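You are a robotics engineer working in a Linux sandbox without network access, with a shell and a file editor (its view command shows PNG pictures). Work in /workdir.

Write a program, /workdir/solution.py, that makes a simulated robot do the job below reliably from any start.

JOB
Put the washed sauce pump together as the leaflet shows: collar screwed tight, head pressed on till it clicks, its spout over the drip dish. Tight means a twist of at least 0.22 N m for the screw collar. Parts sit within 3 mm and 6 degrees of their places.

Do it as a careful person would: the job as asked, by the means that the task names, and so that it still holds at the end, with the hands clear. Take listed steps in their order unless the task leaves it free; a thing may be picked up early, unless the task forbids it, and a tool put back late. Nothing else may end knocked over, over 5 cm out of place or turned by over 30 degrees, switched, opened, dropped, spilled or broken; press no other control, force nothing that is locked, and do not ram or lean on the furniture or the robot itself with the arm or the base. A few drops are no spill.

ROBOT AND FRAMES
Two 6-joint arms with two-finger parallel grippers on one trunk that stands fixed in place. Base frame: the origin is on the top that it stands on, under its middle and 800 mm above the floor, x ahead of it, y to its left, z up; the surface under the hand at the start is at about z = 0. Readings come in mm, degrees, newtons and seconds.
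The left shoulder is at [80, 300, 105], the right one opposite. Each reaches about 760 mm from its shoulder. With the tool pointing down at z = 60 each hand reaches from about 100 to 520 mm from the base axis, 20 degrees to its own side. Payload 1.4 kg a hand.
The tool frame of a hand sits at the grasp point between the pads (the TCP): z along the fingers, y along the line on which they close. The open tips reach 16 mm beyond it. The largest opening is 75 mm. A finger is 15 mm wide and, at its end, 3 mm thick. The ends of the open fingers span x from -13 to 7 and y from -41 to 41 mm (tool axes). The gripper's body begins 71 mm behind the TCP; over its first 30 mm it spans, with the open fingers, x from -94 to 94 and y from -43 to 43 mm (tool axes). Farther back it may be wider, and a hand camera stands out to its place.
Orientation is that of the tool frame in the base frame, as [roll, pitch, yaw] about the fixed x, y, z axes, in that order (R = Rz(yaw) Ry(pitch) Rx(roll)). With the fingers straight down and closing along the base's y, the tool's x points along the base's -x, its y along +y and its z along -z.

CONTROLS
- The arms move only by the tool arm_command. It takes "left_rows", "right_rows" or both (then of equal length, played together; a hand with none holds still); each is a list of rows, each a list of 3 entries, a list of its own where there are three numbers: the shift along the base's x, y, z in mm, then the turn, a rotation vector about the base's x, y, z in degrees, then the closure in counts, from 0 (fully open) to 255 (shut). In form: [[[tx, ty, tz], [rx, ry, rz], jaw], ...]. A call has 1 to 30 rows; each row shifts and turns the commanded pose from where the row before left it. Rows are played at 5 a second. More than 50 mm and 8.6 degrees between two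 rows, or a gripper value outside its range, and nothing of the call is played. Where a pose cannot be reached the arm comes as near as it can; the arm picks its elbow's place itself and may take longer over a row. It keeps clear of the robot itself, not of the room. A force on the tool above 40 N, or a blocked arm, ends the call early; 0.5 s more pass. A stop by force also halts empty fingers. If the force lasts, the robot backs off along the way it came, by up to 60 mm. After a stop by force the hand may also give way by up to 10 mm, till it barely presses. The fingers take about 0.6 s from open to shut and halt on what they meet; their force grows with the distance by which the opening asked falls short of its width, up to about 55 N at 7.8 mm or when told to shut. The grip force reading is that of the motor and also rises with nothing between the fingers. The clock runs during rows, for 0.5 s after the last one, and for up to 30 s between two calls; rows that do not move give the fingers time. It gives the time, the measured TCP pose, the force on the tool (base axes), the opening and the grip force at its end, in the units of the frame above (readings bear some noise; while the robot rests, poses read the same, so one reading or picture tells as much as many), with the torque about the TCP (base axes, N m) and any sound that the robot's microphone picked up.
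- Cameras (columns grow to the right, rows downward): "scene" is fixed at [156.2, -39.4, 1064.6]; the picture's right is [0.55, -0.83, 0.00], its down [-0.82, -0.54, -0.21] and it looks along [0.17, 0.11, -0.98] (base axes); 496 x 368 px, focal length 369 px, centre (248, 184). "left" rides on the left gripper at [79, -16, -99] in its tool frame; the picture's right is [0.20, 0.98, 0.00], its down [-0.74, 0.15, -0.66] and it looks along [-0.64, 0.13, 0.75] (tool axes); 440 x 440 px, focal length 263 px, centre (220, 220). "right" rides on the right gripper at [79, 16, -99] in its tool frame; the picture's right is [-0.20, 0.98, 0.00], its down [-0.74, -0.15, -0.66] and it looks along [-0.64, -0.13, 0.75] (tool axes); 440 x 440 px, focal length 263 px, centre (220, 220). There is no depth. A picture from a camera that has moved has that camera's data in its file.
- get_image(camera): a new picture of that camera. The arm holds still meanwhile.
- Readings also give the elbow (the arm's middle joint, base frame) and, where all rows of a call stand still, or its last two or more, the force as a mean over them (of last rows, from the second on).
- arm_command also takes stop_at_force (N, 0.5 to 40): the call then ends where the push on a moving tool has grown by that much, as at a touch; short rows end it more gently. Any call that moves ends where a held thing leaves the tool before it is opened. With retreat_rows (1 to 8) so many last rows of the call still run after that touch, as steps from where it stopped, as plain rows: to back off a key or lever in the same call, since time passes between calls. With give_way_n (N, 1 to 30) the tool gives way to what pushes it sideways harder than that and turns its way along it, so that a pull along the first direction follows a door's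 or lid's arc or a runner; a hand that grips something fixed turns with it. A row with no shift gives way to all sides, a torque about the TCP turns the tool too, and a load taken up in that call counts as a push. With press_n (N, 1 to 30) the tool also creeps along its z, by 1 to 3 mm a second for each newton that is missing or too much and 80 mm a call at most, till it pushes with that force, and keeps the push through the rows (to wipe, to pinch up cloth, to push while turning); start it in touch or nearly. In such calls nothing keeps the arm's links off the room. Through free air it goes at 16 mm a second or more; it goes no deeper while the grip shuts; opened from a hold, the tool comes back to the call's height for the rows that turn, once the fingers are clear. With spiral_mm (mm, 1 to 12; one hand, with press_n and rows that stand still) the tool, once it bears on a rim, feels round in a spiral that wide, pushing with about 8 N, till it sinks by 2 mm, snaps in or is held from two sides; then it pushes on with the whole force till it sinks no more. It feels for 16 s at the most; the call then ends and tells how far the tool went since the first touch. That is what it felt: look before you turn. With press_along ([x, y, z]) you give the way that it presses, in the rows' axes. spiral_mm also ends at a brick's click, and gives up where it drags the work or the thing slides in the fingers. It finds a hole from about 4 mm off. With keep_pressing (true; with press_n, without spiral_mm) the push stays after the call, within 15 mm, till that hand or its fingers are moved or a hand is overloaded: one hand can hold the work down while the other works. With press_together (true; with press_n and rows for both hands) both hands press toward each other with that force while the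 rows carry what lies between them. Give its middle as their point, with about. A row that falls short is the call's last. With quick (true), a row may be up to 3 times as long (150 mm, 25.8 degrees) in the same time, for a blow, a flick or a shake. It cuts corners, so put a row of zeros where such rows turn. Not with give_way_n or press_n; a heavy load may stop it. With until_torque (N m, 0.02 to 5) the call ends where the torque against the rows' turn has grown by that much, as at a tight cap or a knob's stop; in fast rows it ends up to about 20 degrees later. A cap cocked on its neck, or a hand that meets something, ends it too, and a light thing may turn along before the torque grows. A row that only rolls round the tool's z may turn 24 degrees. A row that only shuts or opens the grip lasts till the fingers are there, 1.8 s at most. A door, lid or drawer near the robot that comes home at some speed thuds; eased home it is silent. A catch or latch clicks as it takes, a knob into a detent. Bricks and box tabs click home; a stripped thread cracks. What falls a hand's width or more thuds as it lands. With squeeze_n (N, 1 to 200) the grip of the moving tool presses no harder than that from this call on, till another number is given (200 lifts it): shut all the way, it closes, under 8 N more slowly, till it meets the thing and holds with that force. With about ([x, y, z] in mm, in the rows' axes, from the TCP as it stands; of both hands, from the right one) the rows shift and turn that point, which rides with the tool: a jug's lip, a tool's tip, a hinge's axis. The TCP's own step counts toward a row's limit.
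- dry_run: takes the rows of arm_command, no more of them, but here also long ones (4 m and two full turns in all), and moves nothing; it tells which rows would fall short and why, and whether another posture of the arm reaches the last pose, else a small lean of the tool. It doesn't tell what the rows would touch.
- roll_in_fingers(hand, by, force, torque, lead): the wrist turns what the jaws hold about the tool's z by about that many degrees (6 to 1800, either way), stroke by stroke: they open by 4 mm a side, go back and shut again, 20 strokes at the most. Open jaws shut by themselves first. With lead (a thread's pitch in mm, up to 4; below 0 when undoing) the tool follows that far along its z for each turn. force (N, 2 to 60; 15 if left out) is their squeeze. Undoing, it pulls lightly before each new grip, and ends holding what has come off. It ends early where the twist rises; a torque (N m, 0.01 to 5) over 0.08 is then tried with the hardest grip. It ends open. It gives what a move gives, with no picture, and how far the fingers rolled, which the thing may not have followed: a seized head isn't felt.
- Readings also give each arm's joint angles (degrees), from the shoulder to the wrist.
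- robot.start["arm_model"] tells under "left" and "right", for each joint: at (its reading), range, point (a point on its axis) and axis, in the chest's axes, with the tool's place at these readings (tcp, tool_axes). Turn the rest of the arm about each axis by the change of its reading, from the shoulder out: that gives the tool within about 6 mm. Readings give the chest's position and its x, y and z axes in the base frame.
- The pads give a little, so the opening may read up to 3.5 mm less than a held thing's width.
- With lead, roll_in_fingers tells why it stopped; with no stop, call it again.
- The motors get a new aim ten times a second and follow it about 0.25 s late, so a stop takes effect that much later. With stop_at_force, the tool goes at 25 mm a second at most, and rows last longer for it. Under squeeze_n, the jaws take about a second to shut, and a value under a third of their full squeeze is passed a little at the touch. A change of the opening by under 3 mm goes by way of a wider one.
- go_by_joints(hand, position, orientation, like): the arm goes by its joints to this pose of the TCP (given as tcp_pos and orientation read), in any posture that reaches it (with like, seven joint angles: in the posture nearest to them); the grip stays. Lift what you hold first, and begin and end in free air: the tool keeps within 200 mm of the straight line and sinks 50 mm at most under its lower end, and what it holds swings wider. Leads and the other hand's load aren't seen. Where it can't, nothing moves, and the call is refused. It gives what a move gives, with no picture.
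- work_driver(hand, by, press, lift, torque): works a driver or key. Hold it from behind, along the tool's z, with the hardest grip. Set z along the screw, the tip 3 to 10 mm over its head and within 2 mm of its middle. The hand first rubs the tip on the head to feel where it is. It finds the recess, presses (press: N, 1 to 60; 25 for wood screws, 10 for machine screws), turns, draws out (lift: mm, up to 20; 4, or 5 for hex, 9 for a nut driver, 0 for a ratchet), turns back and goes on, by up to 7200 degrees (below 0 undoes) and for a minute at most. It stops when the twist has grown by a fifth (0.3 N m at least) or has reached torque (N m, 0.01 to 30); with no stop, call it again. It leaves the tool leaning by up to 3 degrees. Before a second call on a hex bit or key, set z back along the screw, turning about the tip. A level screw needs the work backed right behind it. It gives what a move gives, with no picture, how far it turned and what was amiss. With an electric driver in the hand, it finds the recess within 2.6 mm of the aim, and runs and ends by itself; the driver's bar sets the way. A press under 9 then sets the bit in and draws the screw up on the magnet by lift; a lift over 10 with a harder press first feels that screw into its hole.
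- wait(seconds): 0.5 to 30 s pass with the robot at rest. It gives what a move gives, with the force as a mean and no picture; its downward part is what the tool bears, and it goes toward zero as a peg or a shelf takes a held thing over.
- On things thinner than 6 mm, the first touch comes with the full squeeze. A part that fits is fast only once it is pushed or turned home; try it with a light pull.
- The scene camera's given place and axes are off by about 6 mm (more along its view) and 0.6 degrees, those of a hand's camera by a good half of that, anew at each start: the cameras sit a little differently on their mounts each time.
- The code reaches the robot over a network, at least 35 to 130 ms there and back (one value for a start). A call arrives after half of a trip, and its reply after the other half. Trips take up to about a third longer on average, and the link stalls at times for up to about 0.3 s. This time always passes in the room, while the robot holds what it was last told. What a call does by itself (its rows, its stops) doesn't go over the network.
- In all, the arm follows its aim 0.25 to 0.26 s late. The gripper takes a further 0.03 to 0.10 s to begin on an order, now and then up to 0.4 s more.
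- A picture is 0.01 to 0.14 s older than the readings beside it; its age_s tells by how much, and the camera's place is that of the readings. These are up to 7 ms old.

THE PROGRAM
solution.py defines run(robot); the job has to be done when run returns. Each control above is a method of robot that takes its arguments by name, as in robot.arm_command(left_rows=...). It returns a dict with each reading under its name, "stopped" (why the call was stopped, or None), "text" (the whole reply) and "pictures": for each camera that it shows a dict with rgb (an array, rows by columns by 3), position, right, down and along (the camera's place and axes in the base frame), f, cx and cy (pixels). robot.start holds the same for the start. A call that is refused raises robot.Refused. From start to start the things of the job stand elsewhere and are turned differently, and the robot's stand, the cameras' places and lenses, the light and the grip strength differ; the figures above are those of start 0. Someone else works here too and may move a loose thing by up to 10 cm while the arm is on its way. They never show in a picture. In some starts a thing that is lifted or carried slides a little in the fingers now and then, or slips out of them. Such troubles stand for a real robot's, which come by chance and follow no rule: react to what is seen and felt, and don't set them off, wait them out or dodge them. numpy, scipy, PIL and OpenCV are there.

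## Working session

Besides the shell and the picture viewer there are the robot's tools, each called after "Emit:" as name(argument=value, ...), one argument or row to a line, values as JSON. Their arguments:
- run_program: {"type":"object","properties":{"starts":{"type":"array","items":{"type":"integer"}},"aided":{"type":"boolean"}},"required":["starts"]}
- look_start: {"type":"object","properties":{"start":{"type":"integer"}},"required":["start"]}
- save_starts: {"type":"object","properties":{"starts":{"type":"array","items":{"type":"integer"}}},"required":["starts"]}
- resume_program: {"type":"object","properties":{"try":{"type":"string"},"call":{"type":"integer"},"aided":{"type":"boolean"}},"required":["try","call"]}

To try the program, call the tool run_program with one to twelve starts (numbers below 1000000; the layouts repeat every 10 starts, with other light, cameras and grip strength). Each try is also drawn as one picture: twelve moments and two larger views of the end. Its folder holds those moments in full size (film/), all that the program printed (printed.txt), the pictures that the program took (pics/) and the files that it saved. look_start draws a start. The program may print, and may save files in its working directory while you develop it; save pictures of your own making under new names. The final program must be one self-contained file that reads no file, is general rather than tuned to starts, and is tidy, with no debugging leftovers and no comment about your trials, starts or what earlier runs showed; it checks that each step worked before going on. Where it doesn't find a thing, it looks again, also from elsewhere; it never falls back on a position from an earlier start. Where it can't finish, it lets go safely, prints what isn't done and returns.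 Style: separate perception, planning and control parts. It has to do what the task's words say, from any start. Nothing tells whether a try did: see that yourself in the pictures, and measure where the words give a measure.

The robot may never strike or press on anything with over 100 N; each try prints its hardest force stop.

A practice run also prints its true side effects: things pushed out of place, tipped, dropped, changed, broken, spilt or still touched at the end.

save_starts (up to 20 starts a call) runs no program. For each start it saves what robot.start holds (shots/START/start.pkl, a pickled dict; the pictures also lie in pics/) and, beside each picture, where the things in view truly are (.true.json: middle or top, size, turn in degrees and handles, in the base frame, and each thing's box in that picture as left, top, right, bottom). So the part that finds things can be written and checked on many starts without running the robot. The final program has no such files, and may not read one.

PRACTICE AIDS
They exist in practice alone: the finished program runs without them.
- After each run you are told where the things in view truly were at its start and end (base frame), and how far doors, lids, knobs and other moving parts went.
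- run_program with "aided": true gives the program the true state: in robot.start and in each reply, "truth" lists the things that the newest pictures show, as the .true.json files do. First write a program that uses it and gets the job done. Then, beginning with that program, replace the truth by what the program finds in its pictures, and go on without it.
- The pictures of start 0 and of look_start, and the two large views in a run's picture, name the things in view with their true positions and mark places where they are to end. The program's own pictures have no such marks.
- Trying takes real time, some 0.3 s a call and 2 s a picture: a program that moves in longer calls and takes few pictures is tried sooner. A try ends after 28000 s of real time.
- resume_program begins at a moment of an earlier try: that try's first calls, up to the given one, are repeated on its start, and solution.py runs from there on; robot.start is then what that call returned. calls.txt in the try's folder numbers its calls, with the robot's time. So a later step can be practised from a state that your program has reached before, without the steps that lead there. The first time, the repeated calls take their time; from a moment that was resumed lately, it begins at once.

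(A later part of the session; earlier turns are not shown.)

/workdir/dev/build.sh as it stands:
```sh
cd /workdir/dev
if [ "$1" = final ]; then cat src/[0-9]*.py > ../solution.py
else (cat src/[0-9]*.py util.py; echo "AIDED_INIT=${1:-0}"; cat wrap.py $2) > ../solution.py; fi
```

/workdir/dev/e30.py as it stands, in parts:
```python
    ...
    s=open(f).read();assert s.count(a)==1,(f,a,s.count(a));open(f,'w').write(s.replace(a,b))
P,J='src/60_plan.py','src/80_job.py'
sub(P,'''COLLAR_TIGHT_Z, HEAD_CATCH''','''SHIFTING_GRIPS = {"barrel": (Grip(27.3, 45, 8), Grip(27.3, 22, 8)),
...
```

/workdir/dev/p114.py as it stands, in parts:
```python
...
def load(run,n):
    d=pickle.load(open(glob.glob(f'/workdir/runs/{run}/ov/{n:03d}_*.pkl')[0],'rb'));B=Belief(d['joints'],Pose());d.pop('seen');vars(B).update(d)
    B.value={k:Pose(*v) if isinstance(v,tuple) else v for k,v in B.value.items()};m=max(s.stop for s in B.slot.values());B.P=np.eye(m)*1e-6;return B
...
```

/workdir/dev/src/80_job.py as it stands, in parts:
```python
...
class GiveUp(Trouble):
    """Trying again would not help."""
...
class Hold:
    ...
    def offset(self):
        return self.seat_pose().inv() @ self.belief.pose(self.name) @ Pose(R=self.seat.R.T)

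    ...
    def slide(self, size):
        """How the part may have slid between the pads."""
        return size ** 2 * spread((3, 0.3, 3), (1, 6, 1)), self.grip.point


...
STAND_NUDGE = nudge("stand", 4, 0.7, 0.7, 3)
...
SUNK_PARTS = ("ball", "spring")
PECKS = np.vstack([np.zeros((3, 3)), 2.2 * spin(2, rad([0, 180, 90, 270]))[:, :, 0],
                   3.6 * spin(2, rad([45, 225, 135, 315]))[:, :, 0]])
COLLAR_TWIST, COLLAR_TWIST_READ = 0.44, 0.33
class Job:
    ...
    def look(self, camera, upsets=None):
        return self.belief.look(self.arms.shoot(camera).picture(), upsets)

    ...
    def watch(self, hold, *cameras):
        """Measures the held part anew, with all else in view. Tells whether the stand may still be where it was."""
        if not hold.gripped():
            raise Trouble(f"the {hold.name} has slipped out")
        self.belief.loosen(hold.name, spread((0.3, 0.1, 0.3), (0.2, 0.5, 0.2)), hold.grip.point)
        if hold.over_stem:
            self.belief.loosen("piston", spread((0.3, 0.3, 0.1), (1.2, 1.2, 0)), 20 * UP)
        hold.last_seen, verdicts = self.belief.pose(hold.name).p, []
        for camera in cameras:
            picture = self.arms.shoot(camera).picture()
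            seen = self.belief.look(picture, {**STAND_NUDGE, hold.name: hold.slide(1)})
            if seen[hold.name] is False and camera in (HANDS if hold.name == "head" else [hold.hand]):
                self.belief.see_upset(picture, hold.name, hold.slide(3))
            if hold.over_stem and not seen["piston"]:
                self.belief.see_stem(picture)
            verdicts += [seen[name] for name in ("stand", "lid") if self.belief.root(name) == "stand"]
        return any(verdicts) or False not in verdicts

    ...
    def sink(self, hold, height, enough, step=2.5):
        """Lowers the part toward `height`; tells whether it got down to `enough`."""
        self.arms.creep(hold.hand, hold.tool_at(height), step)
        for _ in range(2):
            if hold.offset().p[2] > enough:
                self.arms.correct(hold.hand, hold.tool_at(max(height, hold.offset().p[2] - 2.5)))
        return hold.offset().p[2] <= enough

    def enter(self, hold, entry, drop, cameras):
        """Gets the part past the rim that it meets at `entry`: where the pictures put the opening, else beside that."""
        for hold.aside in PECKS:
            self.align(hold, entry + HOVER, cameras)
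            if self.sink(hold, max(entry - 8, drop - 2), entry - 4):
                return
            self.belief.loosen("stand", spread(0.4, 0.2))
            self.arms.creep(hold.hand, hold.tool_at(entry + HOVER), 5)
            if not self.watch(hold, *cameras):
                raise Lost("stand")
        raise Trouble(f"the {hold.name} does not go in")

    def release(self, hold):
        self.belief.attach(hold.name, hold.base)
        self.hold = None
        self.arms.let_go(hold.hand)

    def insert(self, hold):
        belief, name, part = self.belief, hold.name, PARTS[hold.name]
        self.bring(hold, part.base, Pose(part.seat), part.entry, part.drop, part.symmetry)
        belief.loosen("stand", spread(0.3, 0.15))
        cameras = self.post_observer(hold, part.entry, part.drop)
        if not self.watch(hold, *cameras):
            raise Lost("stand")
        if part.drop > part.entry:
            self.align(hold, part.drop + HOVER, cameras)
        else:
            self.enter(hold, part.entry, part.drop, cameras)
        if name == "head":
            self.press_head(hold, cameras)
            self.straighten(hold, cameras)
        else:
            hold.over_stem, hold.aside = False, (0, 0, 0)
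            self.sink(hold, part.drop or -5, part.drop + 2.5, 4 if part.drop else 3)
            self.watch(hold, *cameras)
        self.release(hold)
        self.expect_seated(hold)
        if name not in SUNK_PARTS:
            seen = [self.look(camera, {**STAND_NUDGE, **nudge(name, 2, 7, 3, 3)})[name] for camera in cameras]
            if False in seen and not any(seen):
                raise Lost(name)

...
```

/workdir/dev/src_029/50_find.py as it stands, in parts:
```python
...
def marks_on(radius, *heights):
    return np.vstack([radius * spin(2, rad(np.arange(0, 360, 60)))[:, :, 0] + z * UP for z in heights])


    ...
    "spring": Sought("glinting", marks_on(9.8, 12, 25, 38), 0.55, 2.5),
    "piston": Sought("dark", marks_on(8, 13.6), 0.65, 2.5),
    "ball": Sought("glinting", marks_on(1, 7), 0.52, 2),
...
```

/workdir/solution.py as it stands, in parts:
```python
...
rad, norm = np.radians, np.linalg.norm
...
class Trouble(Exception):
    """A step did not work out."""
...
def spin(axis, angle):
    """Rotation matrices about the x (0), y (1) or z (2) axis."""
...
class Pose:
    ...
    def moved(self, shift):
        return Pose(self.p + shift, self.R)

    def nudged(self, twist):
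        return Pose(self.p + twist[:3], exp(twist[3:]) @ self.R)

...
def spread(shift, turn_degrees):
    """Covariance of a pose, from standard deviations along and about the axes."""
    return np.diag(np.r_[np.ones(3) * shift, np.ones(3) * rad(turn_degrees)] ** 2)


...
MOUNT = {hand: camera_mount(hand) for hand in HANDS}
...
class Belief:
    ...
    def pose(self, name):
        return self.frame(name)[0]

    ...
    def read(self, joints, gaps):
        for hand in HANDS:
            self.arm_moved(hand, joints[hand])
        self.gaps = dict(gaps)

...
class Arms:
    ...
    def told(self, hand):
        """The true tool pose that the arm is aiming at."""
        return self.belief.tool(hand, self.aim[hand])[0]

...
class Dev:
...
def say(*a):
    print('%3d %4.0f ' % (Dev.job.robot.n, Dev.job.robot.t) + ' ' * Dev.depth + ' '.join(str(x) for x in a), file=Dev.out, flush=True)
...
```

View /workdir/dev/v/a.png

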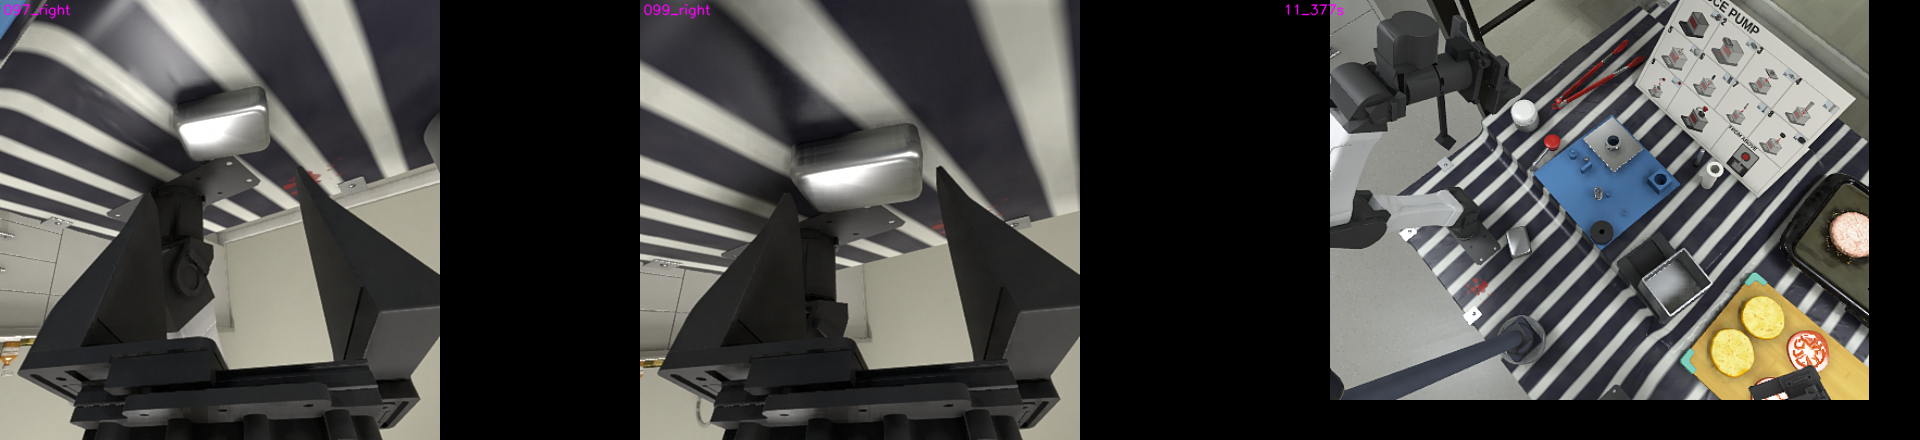

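```bash
cd /workdir; grep -h "UPSET spring" runs/0{16,22,27,28}_start*/trace.txt | cut -c10- | tr -s ' ' | head -12; grep -h "release ball" runs/0{27,28,31}_start*/trace.txt | grep -o "ball@([^)]*)" | awk '{print $3}' | tr -d ')' | sort -n | tr '\n' ' '; cd dev; cat > e31.py <<'EOF'
def sub(f,a,b):
    s=open(f).read();assert s.count(a)==1,(f,a,s.count(a));open(f,'w').write(s.replace(a,b))
F,J='src/50_find.py','src/80_job.py'
sub(F,'marks_on(8, 13.6), 0.65','marks_on(8, 13.6), 0.62')
sub(J,'''        """How the part may have slid between the pads."""
        return size ** 2 * spread((3, 0.3, 3), (1, 6, 1)), self.grip.point
''','''        """How the part may have slid between the pads. Of the thin spring, only a slide downward can be told."""
        covariance = spread((3, 0.3, 3), (1, 6, 1))
        if self.name == "spring":
            down = self.belief.pose(self.hand).R[2] * (1, 0, 1)
            covariance = spread((0.8, 0.3, 0.8), (1, 4, 1)) + np.pad(3.5 ** 2 * np.outer(down, down), (0, 3))
        return size ** 2 * covariance, self.grip.point
''')
sub(J,'''PECKS = np.vstack([np.zeros((3, 3)), 2.2 * spin(2, rad([0, 180, 90, 270]))[:, :, 0],
                   3.6 * spin(2, rad([45, 225, 135, 315]))[:, :, 0]])''',
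'''PECKS = np.vstack([radius * spin(2, rad(angles))[:, :, 0] for radius, angles in
                   ((0, [0, 0, 0]), (2.2, [90, 270, 0, 180]), (4.2, [90, 270]), (3.6, [45, 225, 135, 315]))])''')
sub(J,'''            seen = self.belief.look(picture, {**STAND_NUDGE, hold.name: hold.slide(1)})
''','''            slid = {hold.name: hold.slide(1)} if camera == hold.hand or hold.name != "spring" else {}
            seen = self.belief.look(picture, {**STAND_NUDGE, **slid})
''')
sub(J,'''        """Gets the part past the rim that it meets at `entry`: where the pictures put the opening, else beside that."""
        for hold.aside in PECKS:
''','''        """Gets the part past the rim that it meets at `entry`: where the pictures put the opening, else beside that.

        It is tried farthest along the pads, where the hand's camera judges worst.
        """
        x, y, _ = self.belief.pose(hold.base).R.T @ self.belief.pose(hold.hand).R[:, 1]
        for hold.aside in PECKS @ spin(2, np.arctan2(y, x)).T:
''')
sub(J,'''    def release(self, hold):''','''    def lower(self, hold, drop, cameras):
        """Takes a part that has found its opening down to where it is let go."""
        if hold.over_stem:
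            hold.over_stem, hold.aside = False, (0, 0, 0)
        self.sink(hold, drop or -5, drop + 2.5, 4 if drop else 3)
        if hold.name in SUNK_PARTS and hold.offset().p[2] > drop + 5:
            raise Trouble(f"the {hold.name} is held up above its place")
        self.watch(hold, *cameras)

    def release(self, hold):''')
sub(J,'''            hold.over_stem, hold.aside = False, (0, 0, 0)
            self.sink(hold, part.drop or -5, part.drop + 2.5, 4 if part.drop else 3)
            self.watch(hold, *cameras)
''','''            self.lower(hold, part.drop, cameras)
''')
EOF
python3 e31.py; cat > x_wrong.py <<'EOF'

_inspect, _insert, _fit, _enter, _run = Job.inspect, Job.insert, Job.fit, Job.enter, Job.run
def _r(job):
    p = job.robot.start['pictures']['scene']['position']
    Dev.mode = next(m for q, m in MODES if norm(np.subtract(p, q)) < .5); Dev.done = False; say('MODE', Dev.mode); _run(job)
def _shift(job, d, turn):
    B = job.belief; B.value['stand'] = B.value['stand'].nudged(np.r_[d, 0, 0, 0, rad(turn)]); Dev.done = True; say('DEV shifted stand', d)
def _i(job, name, *a):
    if name == 'stand' and Dev.mode[0] == 'survey' and not Dev.done: _shift(job, *Dev.mode[1:])
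    return _inspect(job, name, *a)
def _n(job, hold):
    if Dev.mode[0] == hold.name + ' held' and not Dev.done: _shift(job, *Dev.mode[1:])
    return _insert(job, hold)
def _e(job, hold, *a):
    if hold.name == 'spring' and not Dev.done:
        B = job.belief; B.value['spring'] = B.value['spring'].moved(Dev.mode[1] * MOUNT[hold.hand].axis * (1, 0, 1)); Dev.done = True; say('DEV shifted spring')
    return _enter(job, hold, *a)
def _f(job, name):
    if Dev.mode[0] == 'spring':
        if name in ('dish', 'ball'): return
        if name == 'piston': raise GiveUp('practice ends here')
    elif Dev.done and (Dev.mode[0] == 'survey' or name == 'lid'): raise GiveUp('practice ends here')
    _fit(job, name)
Job.inspect, Job.insert, Job.fit, Job.enter, Job.run = _i, _n, _f, _e, _r
EOF
python3 - >> x_wrong.py <<'EOF'
import json
M={119:('dish held',(25,30),0),114:('survey',(-30,25),8),116:('survey',(0,15),0),110:('dish held',(10,-45),-10),115:('spring',4.0),112:('spring',-4.0)}
print('MODES =',[(json.load(open('/workdir/runs/030_start%d/pics/000_scene.json'%s))['position'],m) for s,m in M.items()])
EOF
sh build.sh 0; python3 fake.py 5; sh build.sh 0 x_wrong.py; python3 -m py_compile ../solution.py
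```

```text
 UPSET spring (4.0 0.1 7.0) (-0.1 1.0 0.1)
 UPSET spring (5.9 -0.1 6.9) (0.2 -0.5 -0.0)
 UPSET spring (-1.9 0.1 3.5) (-0.1 -2.0 0.1)
 UPSET spring (2.7 0.1 5.0) (-0.1 0.9 0.1)
 UPSET spring (3.8 -0.1 4.2) (0.1 -0.0 -0.0)
 UPSET spring (3.2 0.1 6.8) (-0.1 0.1 0.1)
79.3 80.9 82.3 83.6 83.6 83.8 83.8 84.0 84.1 84.2 84.3 84.5 84.6 84.8 84.9 84.9 85.0 85.0 85.1 85.2 85.3 85.4 85.5 85.5 85.7 85.9 86.0 86.6 86.6 5 t 559 pics 116 calls 295 cpu 37
```

Emit:
run_program(
  starts=[119,114,116,110,115,112],
  aided=true,
)

```text
start 119: the program ran to its end; ended at 531 s after 248 calls; force stops 0; side effects: none; picture: runs/032_start119/film.png
truly, at the start (base frame, mm): sauce pump stand middle [232.0, -123.0, 98.0], turned -94.0 degrees; pump lid middle [360.0, 145.0, 69.0], turned -90.0 degrees; pump barrel middle [416.0, -14.0, 98.0], turned 42.0 degrees; return spring middle [256.0, 67.0, 74.0], turned 153.0 degrees; piston middle [342.0, 43.0, 92.0], turned 129.0 degrees; drip dish middle [205.0, 188.0, 64.0], turned -91.0 degrees; screw collar middle [171.0, 13.0, 64.0], turned -48.0 degrees; pump head middle [270.0, 155.0, 80.0], turned 0.0 degrees; tongs middle [457.0, 339.0, 63.0], turned -2.0 degrees; bun bottom middle [321.0, -367.0, 28.0]; dial middle [240.0, 350.0, 96.0], turned to 0.0 degrees (shut 0.0, open 355.0); kitchen timer middle [240.0, 350.0, 65.0], turned -65.0 degrees; tomato slice middle [345.0, -480.0, 22.0]; bun bottom middle [218.0, -368.0, 28.0]; part-fried beef patty middle [597.0, -378.0, 68.0]; pump drying board middle [292.0, 90.0, 66.0], turned -90.0 degrees
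truly, at the end (base frame, mm): sauce pump stand middle [232.0, -123.0, 98.0], turned -94.0 degrees; pump lid middle [360.0, 145.0, 69.0], turned -90.0 degrees; pump barrel middle [416.0, -14.0, 98.0], turned 42.0 degrees; valve ball middle [251.0, -14.0, 61.0], turned -88.0 degrees; return spring middle [256.0, 67.0, 74.0], turned 153.0 degrees; piston middle [342.0, 43.0, 92.0], turned 129.0 degrees; drip dish middle [181.0, -118.0, 66.0], turned 85.0 degrees; screw collar middle [171.0, 13.0, 64.0], turned -48.0 degrees; pump head middle [270.0, 155.0, 80.0], turned 0.0 degrees; bun bottom middle [218.0, -368.0, 28.0]; bun bottom middle [321.0, -367.0, 28.0]; tomato slice middle [210.0, -494.0, 22.0]; dial middle [240.0, 350.0, 96.0], turned to 0.0 degrees (shut 0.0, open 355.0); tomato slice middle [345.0, -480.0, 22.0]; bamboo board middle [276.0, -530.0, 10.0], turned -85.0 degrees; kitchen timer middle [240.0, 350.0, 65.0], turned -65.0 degrees
truly, parts that move: dial turns from 0 (shut) to 355 (open) degrees: 0 at the start, 0 to 0 on the way, 0 at the end; drip tray slides from 0 (shut) to 85 (open) mm: 0 at the start, 0 to 0 on the way, 0 at the end
Stopped: practice ends here. Not done: fit the lid, fit the barrel, fit the ball, fit the spring, fit the piston, fit the collar, screw the collar tight, fit the head, turn the spout over the dish.

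start 114: the program ran to its end; ended at 174 s after 66 calls; force stops 0; side effects: none; picture: runs/032_start114/film.png
truly, at the start (base frame, mm): sauce pump stand middle [313.0, -106.0, 98.0], turned 174.0 degrees; pump lid middle [453.0, 203.0, 69.0], turned -92.0 degrees; pump barrel middle [551.0, -20.0, 92.0], turned -71.0 degrees; valve ball middle [378.0, 217.0, 61.0], turned -59.0 degrees; return spring middle [337.0, 128.0, 74.0], turned 172.0 degrees; piston middle [572.0, 33.0, 86.0], turned 144.0 degrees; drip dish middle [266.0, 186.0, 64.0], turned -99.0 degrees; screw collar middle [282.0, 55.0, 64.0], turned 126.0 degrees; pump head middle [312.0, 297.0, 62.0], turned -78.0 degrees; bun bottom middle [421.0, -317.0, 28.0]; dial middle [340.0, 400.0, 96.0], turned to 0.0 degrees (shut 0.0, open 355.0); bun bottom middle [318.0, -318.0, 28.0]; kitchen timer middle [340.0, 400.0, 65.0], turned -65.0 degrees; pump drying board middle [383.0, 150.0, 66.0], turned -92.0 degrees; tomato slice middle [445.0, -430.0, 22.0]; tongs middle [557.0, 389.0, 63.0], turned -2.0 degrees
truly, at the end (base frame, mm): sauce pump stand middle [313.0, -106.0, 98.0], turned 174.0 degrees; pump lid middle [453.0, 203.0, 69.0], turned -92.0 degrees; pump barrel middle [551.0, -20.0, 92.0], turned -71.0 degrees; return spring middle [337.0, 128.0, 74.0], turned 172.0 degrees; piston middle [572.0, 33.0, 86.0], turned 144.0 degrees; drip dish middle [266.0, 186.0, 64.0], turned -99.0 degrees; screw collar middle [282.0, 55.0, 64.0], turned 126.0 degrees; pump head middle [312.0, 297.0, 62.0], turned -78.0 degrees; tomato slice middle [310.0, -444.0, 22.0]; bun bottom middle [318.0, -318.0, 28.0]; bamboo board middle [376.0, -480.0, 10.0], turned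 -85.0 degrees; dial middle [340.0, 400.0, 96.0], turned to 0.0 degrees (shut 0.0, open 355.0); lettuce leaf middle [337.0, -546.0, 21.0], its own corners [[312.0, -495.0, 19.0], [286.0, -579.0, 21.0], [377.0, -574.0, 27.0], [376.0, -499.0, 23.0]], 100% lying open; lettuce leaf middle [338.0, -551.0, 25.0], its own corners [[297.0, -515.0, 23.0], [289.0, -568.0, 23.0], [372.0, -599.0, 38.0], [371.0, -513.0, 26.0]], 100% lying open; bun bottom middle [421.0, -317.0, 28.0]; tomato slice middle [445.0, -430.0, 22.0]
truly, parts that move: dial turns from 0 (shut) to 355 (open) degrees: 0 at the start, 0 to 0 on the way, 0 at the end
Stopped: practice ends here. Not done: fit the dish, fit the lid, fit the barrel, fit the ball, fit the spring, fit the piston, fit the collar, screw the collar tight, fit the head, turn the spout over the dish.

start 116: the program ran to its end; ended at 132 s after 47 calls; force stops 0; side effects: none; picture: runs/032_start116/film.png
truly, at the start (base frame, mm): sauce pump stand middle [252.0, -130.0, 98.0], turned -90.0 degrees; pump lid middle [360.0, 145.0, 69.0], turned -90.0 degrees; pump barrel middle [437.0, -91.0, 92.0], turned 108.0 degrees; valve ball middle [317.0, -47.0, 55.0], turned 139.0 degrees; return spring middle [184.0, 97.0, 74.0], turned -106.0 degrees; piston middle [475.0, 17.0, 86.0], turned 68.0 degrees; drip dish middle [199.0, 231.0, 62.0], turned -12.0 degrees; screw collar middle [204.0, 15.0, 64.0], turned -90.0 degrees; pump head middle [270.0, 155.0, 80.0], turned 0.0 degrees; tongs middle [457.0, 339.0, 63.0], turned -2.0 degrees; bun bottom middle [321.0, -367.0, 28.0]; dial middle [240.0, 350.0, 96.0], turned to 0.0 degrees (shut 0.0, open 355.0); kitchen timer middle [240.0, 350.0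, 65.0], turned -65.0 degrees; tomato slice middle [345.0, -480.0, 22.0]; part-fried beef patty middle [597.0, -378.0, 68.0]; pump drying board middle [292.0, 90.0, 66.0], turned -90.0 degrees
truly, at the end (base frame, mm): sauce pump stand middle [252.0, -130.0, 98.0], turned -90.0 degrees; pump lid middle [360.0, 145.0, 69.0], turned -90.0 degrees; pump barrel middle [437.0, -91.0, 92.0], turned 108.0 degrees; valve ball middle [317.0, -47.0, 55.0], turned 139.0 degrees; return spring middle [184.0, 97.0, 74.0], turned -106.0 degrees; piston middle [475.0, 17.0, 86.0], turned 68.0 degrees; drip dish middle [199.0, 231.0, 62.0], turned -12.0 degrees; screw collar middle [204.0, 15.0, 64.0], turned -90.0 degrees; pump head middle [270.0, 155.0, 80.0], turned 0.0 degrees; bun bottom middle [218.0, -368.0, 28.0]; bun bottom middle [321.0, -367.0, 28.0]; tomato slice middle [210.0, -494.0, 22.0]; tomato slice middle [345.0, -480.0, 22.0]; dial middle [240.0, 350.0, 96.0], turned to 0.0 degrees (shut 0.0, open 355.0); bamboo board middle [276.0, -530.0, 10.0], turned -85.0 degrees; kitchen timer middle [240.0, 350.0, 65.0], turned -65.0 degrees
truly, parts that move: dial turns from 0 (shut) to 355 (open) degrees: 0 at the start, 0 to 0 on the way, 0 at the end; drip tray slides from 0 (shut) to 85 (open) mm: 0 at the start, 0 to 0 on the way, 0 at the end
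Stopped: practice ends here. Not done: fit the dish, fit the lid, fit the barrel, fit the ball, fit the spring, fit the piston, fit the collar, screw the collar tight, fit the head, turn the spout over the dish.

start 110: the program ran to its end; ended at 233 s after 96 calls; force stops 0; side effects: none; picture: runs/032_start110/film.png
truly, at the start (base frame, mm): sauce pump stand middle [314.0, -145.0, 97.0], turned -97.0 degrees; pump lid middle [509.0, 227.0, 68.0], turned 60.0 degrees; pump barrel middle [524.0, -59.0, 63.0], turned -173.0 degrees; return spring middle [398.0, 302.0, 68.0], turned -128.0 degrees; piston middle [470.0, -85.0, 86.0], turned -155.0 degrees; drip dish middle [284.0, 197.0, 64.0], turned 83.0 degrees; screw collar middle [283.0, 19.0, 63.0], turned 178.0 degrees; pump head middle [370.0, 205.0, 80.0], turned 0.0 degrees; bun bottom middle [421.0, -317.0, 28.0]; dial middle [340.0, 400.0, 96.0], turned to 0.0 degrees (shut 0.0, open 355.0); bun bottom middle [318.0, -318.0, 28.0]; kitchen timer middle [340.0, 400.0, 65.0], turned -65.0 degrees; pump drying board middle [392.0, 140.0, 66.0], turned -90.0 degrees; tomato slice middle [445.0, -430.0, 22.0]; tongs middle [557.0, 389.0, 63.0], turned -2.0 degrees; tomato slice middle [310.0, -444.0, 22.0]
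truly, at the end (base frame, mm): sauce pump stand middle [314.0, -145.0, 97.0], turned -97.0 degrees; pump lid middle [509.0, 227.0, 68.0], turned 60.0 degrees; pump barrel middle [524.0, -59.0, 63.0], turned -173.0 degrees; return spring middle [398.0, 302.0, 68.0], turned -128.0 degrees; piston middle [470.0, -85.0, 86.0], turned -155.0 degrees; drip dish middle [262.0, -138.0, 65.0], turned 83.0 degrees; screw collar middle [283.0, 19.0, 63.0], turned 178.0 degrees; pump head middle [370.0, 205.0, 80.0], turned 0.0 degrees; tomato slice middle [310.0, -444.0, 22.0]; bun bottom middle [318.0, -318.0, 28.0]; dial middle [340.0, 400.0, 96.0], turned to 0.0 degrees (shut 0.0, open 355.0); bamboo board middle [376.0, -480.0, 10.0], turned -85.0 degrees; lettuce leaf middle [337.0, -546.0, 21.0], its own corners [[312.0, -495.0, 19.0], [286.0, -579.0, 21.0], [377.0, -574.0, 27.0], [376.0, -499.0, 23.0]], 100% lying open; lettuce leaf middle [338.0, -551.0, 25.0], its own corners [[297.0, -515.0, 23.0], [289.0, -568.0, 23.0], [372.0, -599.0, 38.0], [371.0, -513.0, 26.0]], 100% lying open; bun bottom middle [421.0, -317.0, 28.0]; tomato slice middle [445.0, -430.0, 22.0]
truly, parts that move: dial turns from 0 (shut) to 355 (open) degrees: 0 at the start, 0 to 0 on the way, 0 at the end
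Stopped: practice ends here. Not done: fit the lid, fit the barrel, fit the ball, fit the spring, fit the piston, fit the collar, screw the collar tight, fit the head, turn the spout over the dish.

start 115: the program ran to its end; ended at 340 s after 161 calls; force stops 0; side effects: none; picture: runs/032_start115/film.png
truly, at the start (base frame, mm): sauce pump stand middle [325.0, -211.0, 96.0], turned -27.0 degrees; pump lid middle [410.0, 145.0, 69.0], turned -90.0 degrees; pump barrel middle [496.0, -133.0, 92.0], turned -111.0 degrees; valve ball middle [263.0, -67.0, 55.0], turned 144.0 degrees; return spring middle [354.0, 255.0, 68.0], turned 176.0 degrees; piston middle [509.0, -68.0, 86.0], turned 45.0 degrees; drip dish middle [271.0, 264.0, 58.0], turned 4.0 degrees; screw collar middle [232.0, 60.0, 64.0], turned -91.0 degrees; pump head middle [283.0, 149.0, 68.0], turned 100.0 degrees; bun bottom middle [371.0, -367.0, 28.0]; dial middle [290.0, 350.0, 96.0], turned to 0.0 degrees (shut 0.0, open 355.0); tongs middle [507.0, 339.0, 63.0], turned -2.0 degrees; kitchen timer middle [290.0, 350.0, 65.0], turned -65.0 degrees; bun bottom middle [268.0, -368.0, 28.0]; tomato slice middle [395.0, -480.0, 22.0]; pump drying board middle [342.0, 90.0, 66.0], turned -90.0 degrees
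truly, at the end (base frame, mm): sauce pump stand middle [324.0, -209.0, 97.0], turned -27.0 degrees; pump lid middle [338.0, -181.0, 153.0], turned 153.0 degrees; pump barrel middle [339.0, -180.0, 126.0], turned -46.0 degrees; valve ball middle [263.0, -67.0, 55.0], turned 144.0 degrees; return spring middle [339.0, -179.0, 122.0], turned 57.0 degrees; piston middle [509.0, -68.0, 86.0], turned 45.0 degrees; drip dish middle [271.0, 264.0, 58.0], turned 4.0 degrees; screw collar middle [232.0, 60.0, 64.0], turned -91.0 degrees; pump head middle [283.0, 149.0, 68.0], turned 100.0 degrees; bun bottom middle [268.0, -368.0, 28.0]; tomato slice middle [260.0, -494.0, 22.0]; bun bottom middle [371.0, -367.0, 28.0]; dial middle [290.0, 350.0, 96.0], turned to 0.0 degrees (shut 0.0, open 355.0); tomato slice middle [395.0, -480.0, 22.0]; bamboo board middle [326.0, -530.0, 10.0], turned -85.0 degrees; kitchen timer middle [290.0, 350.0, 65.0], turned -65.0 degrees
truly, parts that move: dial turns from 0 (shut) to 355 (open) degrees: 0 at the start, 0 to 0 on the way, 0 at the end
Stopped: practice ends here. Not done: fit the piston, fit the collar, screw the collar tight, fit the head, turn the spout over the dish.

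start 112: the program ran to its end; ended at 559 s after 289 calls; force stops 0; side effects: none; picture: runs/032_start112/film.png
truly, at the start (base frame, mm): sauce pump stand middle [340.0, -124.0, 98.0], turned -128.0 degrees; pump lid middle [410.0, 195.0, 69.0], turned -90.0 degrees; pump barrel middle [517.0, 109.0, 92.0], turned -21.0 degrees; return spring middle [321.0, 75.0, 74.0], turned -168.0 degrees; piston middle [460.0, 85.0, 92.0], turned -33.0 degrees; drip dish middle [244.0, 276.0, 63.0], turned 100.0 degrees; screw collar middle [228.0, 66.0, 64.0], turned 145.0 degrees; pump head middle [320.0, 205.0, 80.0], turned 0.0 degrees; bun bottom middle [371.0, -317.0, 28.0]; tongs middle [507.0, 389.0, 63.0], turned -2.0 degrees; kitchen timer middle [290.0, 400.0, 65.0], turned -65.0 degrees; bun bottom middle [268.0, -318.0, 28.0]; tomato slice middle [395.0, -430.0, 22.0]; pump drying board middle [342.0, 140.0, 66.0], turned -90.0 degrees; bamboo board middle [326.0, -480.0, 10.0], turned -85.0 degrees; part-fried beef patty middle [647.0, -328.0, 68.0]
truly, at the end (base frame, mm): sauce pump stand middle [340.0, -124.0, 98.0], turned -128.0 degrees; pump lid middle [365.0, -147.0, 153.0], turned -128.0 degrees; pump barrel middle [366.0, -146.0, 126.0], turned 11.0 degrees; return spring middle [366.0, -147.0, 122.0], turned 140.0 degrees; piston middle [460.0, 85.0, 92.0], turned -33.0 degrees; drip dish middle [244.0, 276.0, 63.0], turned 100.0 degrees; screw collar middle [228.0, 66.0, 64.0], turned 145.0 degrees; pump head middle [320.0, 205.0, 80.0], turned 0.0 degrees; tomato slice middle [260.0, -444.0, 22.0]; bun bottom middle [268.0, -318.0, 28.0]; bun bottom middle [371.0, -317.0, 28.0]; bamboo board middle [326.0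, -480.0, 10.0], turned -85.0 degrees; dial middle [290.0, 400.0, 96.0], turned to 0.0 degrees (shut 0.0, open 355.0); tomato slice middle [395.0, -430.0, 22.0]; lettuce leaf middle [287.0, -546.0, 21.0], its own corners [[262.0, -495.0, 19.0], [236.0, -579.0, 21.0], [327.0, -574.0, 27.0], [326.0, -499.0, 23.0]], 100% lying open; lettuce leaf middle [288.0, -551.0, 25.0], its own corners [[247.0, -515.0, 23.0], [239.0, -568.0, 23.0], [322.0, -599.0, 38.0], [321.0, -513.0, 26.0]], 100% lying open
truly, parts that move: drip tray slides from 0 (shut) to 85 (open) mm: 0 at the start, 0 to 0 on the way, 0 at the end; dial turns from 0 (shut) to 355 (open) degrees: 0 at the start, 0 to 0 on the way, 0 at the end
Stopped: practice ends here. Not done: fit the piston, fit the collar, screw the collar tight, fit the head, turn the spout over the dish.
```

```bash
cd /workdir/dev && sh build.sh final && cp -r src src_033 && wc -l ../solution.py && awk 'length>120{print FILENAME": "FNR": "length}' ../solution.py; python -m pyflakes ../solution.py 2>&1 | head; grep -n "#" ../solution.py | wc -l; grep -niE "trial|start [0-9]|run [0-9]|debug|truth|open\(" ../solution.py | head
```

```text
2573 ../solution.py
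python3.13: No module named pyflakes
32
```

```bash
cd /workdir; grep '!!\| search \|UPSET stand' runs/032_start119/trace.txt | head -20; echo ---; grep '!!\| search \|UPSET stand' runs/032_start112/trace.txt | head -20
```

```text
 75  196   !! Lost the stand is not where it was
 75  196  !! Lost the stand is not where it was
 85  222  search stand False
102  266   UPSET stand (1.6 -0.6 -0.0) (0.2 0.2 0.8)
158  361    UPSET stand (-0.5 0.6 -0.0) (0.2 -0.4 0.8)
183  401     UPSET stand (1.2 -0.8 -0.0) (0.1 -0.3 0.4)
204  449  UPSET stand (-1.0 0.4 0.0) (-0.0 -0.0 -1.2)
245  517  !! GiveUp practice ends here
---
259  502    !! Trouble the spring does not go in
259  502   !! Trouble the spring does not go in
259  502  !! Trouble the spring does not go in
287  552  !! GiveUp practice ends here
```

```bash
cd /workdir; awk 'NR>=150' runs/032_start112/trace.txt | cut -c1-150 | grep -v "^ *[0-9]* *[0-9]* *\(look\|fit\)" | tail -90
```

```text
241  472    sink spring@(0.1 -0.1 74.0)(0.1 0.0)-0 60 64
242  475     . r 11 at (355.3 -154.7 205.4) lag (0.3 -0.1 8.0) (0.5 -0.8 -0.1) F (1.6 0.0 3.7) T (-0.08 0.08 -0.03) gap 16.9 56.5   
243  476     . r 6 at (355.3 -154.9 205.2) lag (0.4 -0.3 9.5) (0.7 -1.1 -0.2) F (0.8 -0.5 6.0) T (-0.03 0.11 -0.01) gap 16.9 55.8   
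244  478     . r 6 at (355.2 -155.3 205.3) lag (0.5 -0.8 11.1) (0.8 -1.4 -0.2) F (-2.1 -0.4 3.4) T (-0.05 0.05 -0.04) gap 16.9 56.1   
244  478    -> sink False spring@(0.9 -0.4 67.9)(0.0 -1.7)-0 
245  481    . r 9 at (355.6 -155.3 213.0) lag (0.5 0.0 0.5) (0.1 -0.2 -0.0) F (-0.5 -0.3 -0.2) T (0.01 0.00 0.02) gap 16.9 56.0   
247  481    align spring@(-3.3 -5.8 75.3)(0.0 -0.1)-0 75.00 [right,left]
248  484     . r 11 at (355.9 -147.6 212.6) lag (0.4 0.7 -0.2) (0.3 -0.1 0.2) F (-0.7 -0.4 -1.6) T (0.03 0.00 0.02) gap 16.9 56.4   
251  487     . r 11 at (355.5 -148.5 214.0) lag (-0.0 -0.2 1.0) (-0.3 -0.0 -0.1) F (0.5 0.5 -0.7) T (-0.03 0.04 0.03) gap 16.9 55.3   
252  490     . r 11 at (356.5 -149.0 213.2) lag (1.0 -0.8 0.2) (0.1 -0.1 -0.2) F (-1.9 -1.1 -1.8) T (0.01 -0.02 -0.05) gap 16.9 55.7   
253  493     . r 11 at (355.2 -148.6 213.1) lag (-0.3 -0.3 0.1) (-0.0 -0.0 -0.0) F (0.8 0.4 0.6) T (0.00 0.03 -0.03) gap 16.9 55.4   
253  493    -> align None spring@(-0.4 -0.1 75.1)(-0.0 -0.0)-0 
253  493    sink spring@(-0.4 -0.1 75.1)(-0.0 -0.0)-0 60 64
254  496     . r 11 at (355.2 -148.8 205.5) lag (-0.3 -1.4 7.6) (0.7 -1.1 -0.4) F (2.0 0.7 6.6) T (-0.11 0.11 0.04) gap 16.9 55.9   
255  498     . r 6 at (354.6 -147.5 205.3) lag (-1.1 -0.7 8.9) (0.6 -1.3 -0.3) F (-3.4 -0.8 2.6) T (-0.02 0.02 -0.01) gap 16.9 55.8   
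256  499     . r 6 at (355.0 -148.2 205.2) lag (-1.3 -1.3 10.3) (0.6 -1.3 -0.2) F (-1.0 -0.5 4.7) T (-0.01 0.05 -0.03) gap 16.9 56.3   
256  499    -> sink False spring@(0.2 -0.1 67.3)(-0.1 -1.4)-0 
257  502    . r 9 at (355.0 -148.4 214.0) lag (-0.5 -0.1 0.9) (-0.1 -0.2 -0.1) F (0.1 -0.3 0.5) T (0.00 0.01 0.01) gap 16.9 56.6   
259  502    !! Trouble the spring does not go in
259  502   !! Trouble the spring does not go in
259  502  !! Trouble the spring does not go in
259  502 recover .
259  502  lift spring@(-0.5 0.1 75.8)(-0.2 -0.2)0 10
260  504   . r 7 at (355.0 -148.7 223.6) lag (-0.4 0.1 -0.8) (-0.1 0.1 0.1) F (-0.8 0.0 -0.8) T (0.01 0.00 0.01) gap 16.9 55.8   
260  504  -> lift None spring@(-0.5 0.3 85.3)(-0.0 0.1)0 
260  504  insert spring@(-0.5 0.3 85.3)(-0.0 0.1)0
260  504   bring spring@(-0.5 0.3 85.3)(-0.0 0.1)0 barrel (0.0 0.0 20.0)(0.0 0.0)0 68 53 36
261  508    . l 15 at (266.3 307.9 381.5) lag (0.3 0.6 1.7) (-0.2 -0.5 -0.1) F (0.6 -1.3 1.1) T (0.00 0.02 0.02) gap 74.7 0.0   
262  509    . r 5 at (355.1 -150.6 223.8) lag (0.5 0.9 -1.3) (-0.0 0.3 0.2) F (0.5 0.6 0.4) T (0.00 0.00 0.05) gap 16.9 55.8   
262  509   -> bring None spring@(0.7 0.5 85.7)(0.1 0.3)0 
262  509   post_observer spring@(0.7 0.5 85.7)(0.1 0.3)0 68 53
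262  509    plan_view left spring . . .
263  513    . l 16 at (336.9 -21.7 284.8) lag (1.2 2.9 2.6) (-0.3 -0.1 0.5) F (0.2 0.0 -0.1) T (-0.02 0.01 -0.01) gap 74.7 0.1   
263  513   -> post_observer [right,left] spring@(0.6 0.5 85.6)(0.1 0.4)0 
265  513   enter spring@(1.1 -0.3 85.4)(0.1 0.7)0 68 53 [right,left]
265  513    align spring@(1.1 -0.3 85.4)(0.1 0.7)0 75.00 [right,left]
266  517     . r 11 at (352.8 -150.6 213.7) lag (-1.1 0.1 0.4) (-0.1 0.1 -0.1) F (-1.2 -0.1 -0.8) T (-0.01 -0.01 -0.01) gap 16.9 56.2   
269  520     . r 11 at (354.4 -151.1 212.8) lag (0.5 -0.4 -0.9) (0.1 0.1 0.1) F (-1.9 -0.7 -2.8) T (0.04 -0.05 0.02) gap 16.9 56.3   
270  523     . r 11 at (354.0 -150.4 213.6) lag (0.1 0.4 -0.0) (-0.1 -0.0 0.1) F (0.4 0.1 0.3) T (0.01 0.03 0.01) gap 16.9 55.7   
270  523    -> align None spring@(0.3 0.2 74.9)(-0.1 0.0)0 
270  523    sink spring@(0.3 0.2 74.9)(-0.1 0.0)0 60 64
271  526     . r 11 at (353.2 -151.2 207.5) lag (-0.7 -1.3 9.0) (0.7 -1.4 -0.2) F (1.3 0.5 7.3) T (-0.08 0.09 0.09) gap 16.9 55.3   
272  527     . r 6 at (353.0 -150.8 207.3) lag (-1.4 -1.4 10.3) (0.7 -1.3 -0.0) F (-1.4 -1.6 3.9) T (-0.04 0.07 -0.06) gap 16.9 56.6   
273  529     . r 6 at (352.5 -150.3 207.1) lag (-2.6 -1.1 11.6) (0.8 -1.5 -0.1) F (-2.4 -0.7 4.6) T (-0.04 0.12 0.02) gap 16.9 56.0   
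273  529    -> sink False spring@(-0.2 0.8 68.6)(-0.1 -1.7)-0 
274  532    . r 9 at (353.9 -150.5 213.4) lag (0.1 0.3 -0.2) (0.0 -0.2 0.0) F (-0.3 0.2 -0.1) T (0.00 -0.05 0.03) gap 16.9 55.9   
276  532    align spring@(0.0 0.4 73.7)(-0.0 0.1)-0 75.00 [right,left]
277  535     . r 11 at (352.9 -150.7 215.2) lag (-1.3 0.1 0.3) (0.0 0.1 0.0) F (-0.9 0.0 0.0) T (0.03 0.02 0.00) gap 16.9 56.4   
280  538     . r 11 at (355.3 -150.6 215.6) lag (1.1 0.2 0.3) (0.0 -0.1 0.0) F (-1.0 -1.2 -1.0) T (0.00 -0.01 0.00) gap 16.9 56.5   
281  541     . r 11 at (355.0 -150.3 214.7) lag (0.8 0.5 -0.6) (-0.1 -0.1 0.1) F (-0.2 -0.4 0.8) T (0.00 -0.02 0.05) gap 16.9 55.6   
281  541    -> align None spring@(1.0 -0.1 74.4)(-0.1 -0.1)0 
281  541    sink spring@(1.0 -0.1 74.4)(-0.1 -0.1)0 60 64
282  544     . r 11 at (355.0 -150.1 199.7) lag (0.7 -0.0 -0.6) (-0.1 0.2 0.0) F (1.2 0.7 0.7) T (-0.03 0.03 -0.01) gap 16.9 55.3   
282  544    -> sink True spring@(0.4 -0.4 59.4)(-0.0 0.2)-0 
282  544   -> enter None spring@(0.4 -0.4 59.4)(-0.0 0.2)-0 
282  544   lower spring@(0.4 -0.4 59.4)(-0.0 0.2)-0 53 [right,left]
282  544    sink spring@(0.4 -0.4 59.4)(-0.0 0.2)-0 53 55.50 4
283  546     . r 7 at (354.8 -149.3 193.0) lag (0.4 0.3 -0.3) (-0.1 0.1 0.0) F (-2.8 -0.6 -1.3) T (0.01 -0.02 -0.01) gap 16.9 55.4   
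283  546    -> sink True spring@(0.5 0.0 52.7)(-0.0 0.1)-0 
285  546   -> lower None spring@(0.6 -0.7 52.9)(-0.1 0.1)-0 
285  546   release spring@(0.6 -0.7 52.9)(-0.1 0.1)-0
286  548    . r 6 at (356.2 -150.0 193.9) lag (1.4 0.1 0.4) (0.0 -0.1 -0.1) F (-0.4 -0.3 -0.1) T (0.00 0.00 0.00) gap 40.5 0.1   
287  552    . r 14 at (342.7 -157.9 225.3) lag (-0.9 0.3 -0.2) (0.1 -0.1 -0.1) F (0.2 0.0 -0.7) T (-0.01 -0.01 -0.02) gap 40.5 0.0   
287  552   -> release None spring 
287  552  -> insert None spring 
287  552   truth stand [340.0, -124.0, 98.0] -128.0 3 belief off (-5.7 2.3 2.6) rel (334.4 -119.0 50.6)(3.1 -0.1)-128
287  552   truth lid [365.0, -147.0, 153.0] -128.0 3 belief off (-6.2 2.5 2.5) rel (0.5 31.6 91.5)(0.1 0.2)180
287  552   truth barrel [366.0, -146.0, 126.0] 11.0 3 belief off (-6.3 2.4 2.2) rel (-0.1 -1.2 -56.8)(-0.3 0.0)-22
287  552   truth spring [366.0, -147.0, 122.0] 140.0 3
287  552   truth piston [460.0, 85.0, 92.0] -33.0 0 belief off (-6.0 2.6 1.4) rel (454.3 87.6 55.9)(0.0 -0.5)-0
287  552   truth dish [244.0, 276.0, 63.0] 100.0 7 belief off (-7.0 2.1 0.5) rel (236.9 276.9 53.5)(-6.6 0.3)101
287  552   truth collar [228.0, 66.0, 64.0] 145.0 0 belief off (-6.3 1.9 1.2) rel (221.6 67.8 55.2)(-0.5 0.4)0
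287  552   truth head [320.0, 205.0, 80.0] 0.0 1 belief off (-6.6 1.8 0.5) rel (313.3 240.6 64.7)(1.2 -0.2)0
287  552   truth board [342.0, 140.0, 66.0] -90.0 0 belief off (-6.3 2.2 0.6) rel (335.7 142.2 48.6)(-0.1 -0.0)-90
287  552   truth ball [371.0, 75.0, 61.0] 41.0 0 belief off (-6.0 2.5 0.9) rel (365.0 77.5 54.9)(0.0 0.0)0
287  552  !! GiveUp practice ends here
287  552 finish
288  555  . r 12 at (249.0 -396.4 287.9) lag (0.3 -1.4 -0.5) (-0.2 -0.0 -0.0) F (0.9 0.6 -0.3) T (0.01 -0.01 0.00) gap 40.5 0.0   
289  559  . l 16 at (266.6 308.8 380.4) lag (0.3 1.3 0.3) (0.2 -0.4 -0.1) F (-0.4 -0.3 -0.3) T (0.02 -0.04 0.03) gap 74.7 0.0   
289  559   truth stand [340.0, -124.0, 98.0] -128.0 3 belief off (-5.7 2.3 2.6) rel (334.4 -119.0 50.6)(3.1 -0.1)-128
289  559   truth lid [365.0, -147.0, 153.0] -128.0 3 belief off (-6.2 2.5 2.5) rel (0.5 31.6 91.5)(0.1 0.2)180
289  559   truth barrel [366.0, -146.0, 126.0] 11.0 3 belief off (-6.3 2.4 2.2) rel (-0.1 -1.2 -56.8)(-0.3 0.0)-22
289  559   truth spring [366.0, -147.0, 122.0] 140.0 3
289  559   truth piston [460.0, 85.0, 92.0] -33.0 0 belief off (-6.0 2.6 1.4) rel (454.3 87.6 55.9)(0.0 -0.5)-0
289  559   truth dish [244.0, 276.0, 63.0] 100.0 7 belief off (-7.0 2.1 0.5) rel (236.9 276.9 53.5)(-6.6 0.3)101
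289  559   truth collar [228.0, 66.0, 64.0] 145.0 0 belief off (-6.3 1.9 1.2) rel (221.6 67.8 55.2)(-0.5 0.4)0
289  559   truth head [320.0, 205.0, 80.0] 0.0 1 belief off (-6.6 1.8 0.5) rel (313.3 240.6 64.7)(1.2 -0.2)0
289  559   truth board [342.0, 140.0, 66.0] -90.0 0 belief off (-6.3 2.2 0.6) rel (335.7 142.2 48.6)(-0.1 -0.0)-90
289  559   truth ball [371.0, 75.0, 61.0] 41.0 0 belief off (-6.0 2.5 0.9) rel (365.0 77.5 54.9)(0.0 0.0)0
289  559 END cpu 130.793946068 MB 296
```

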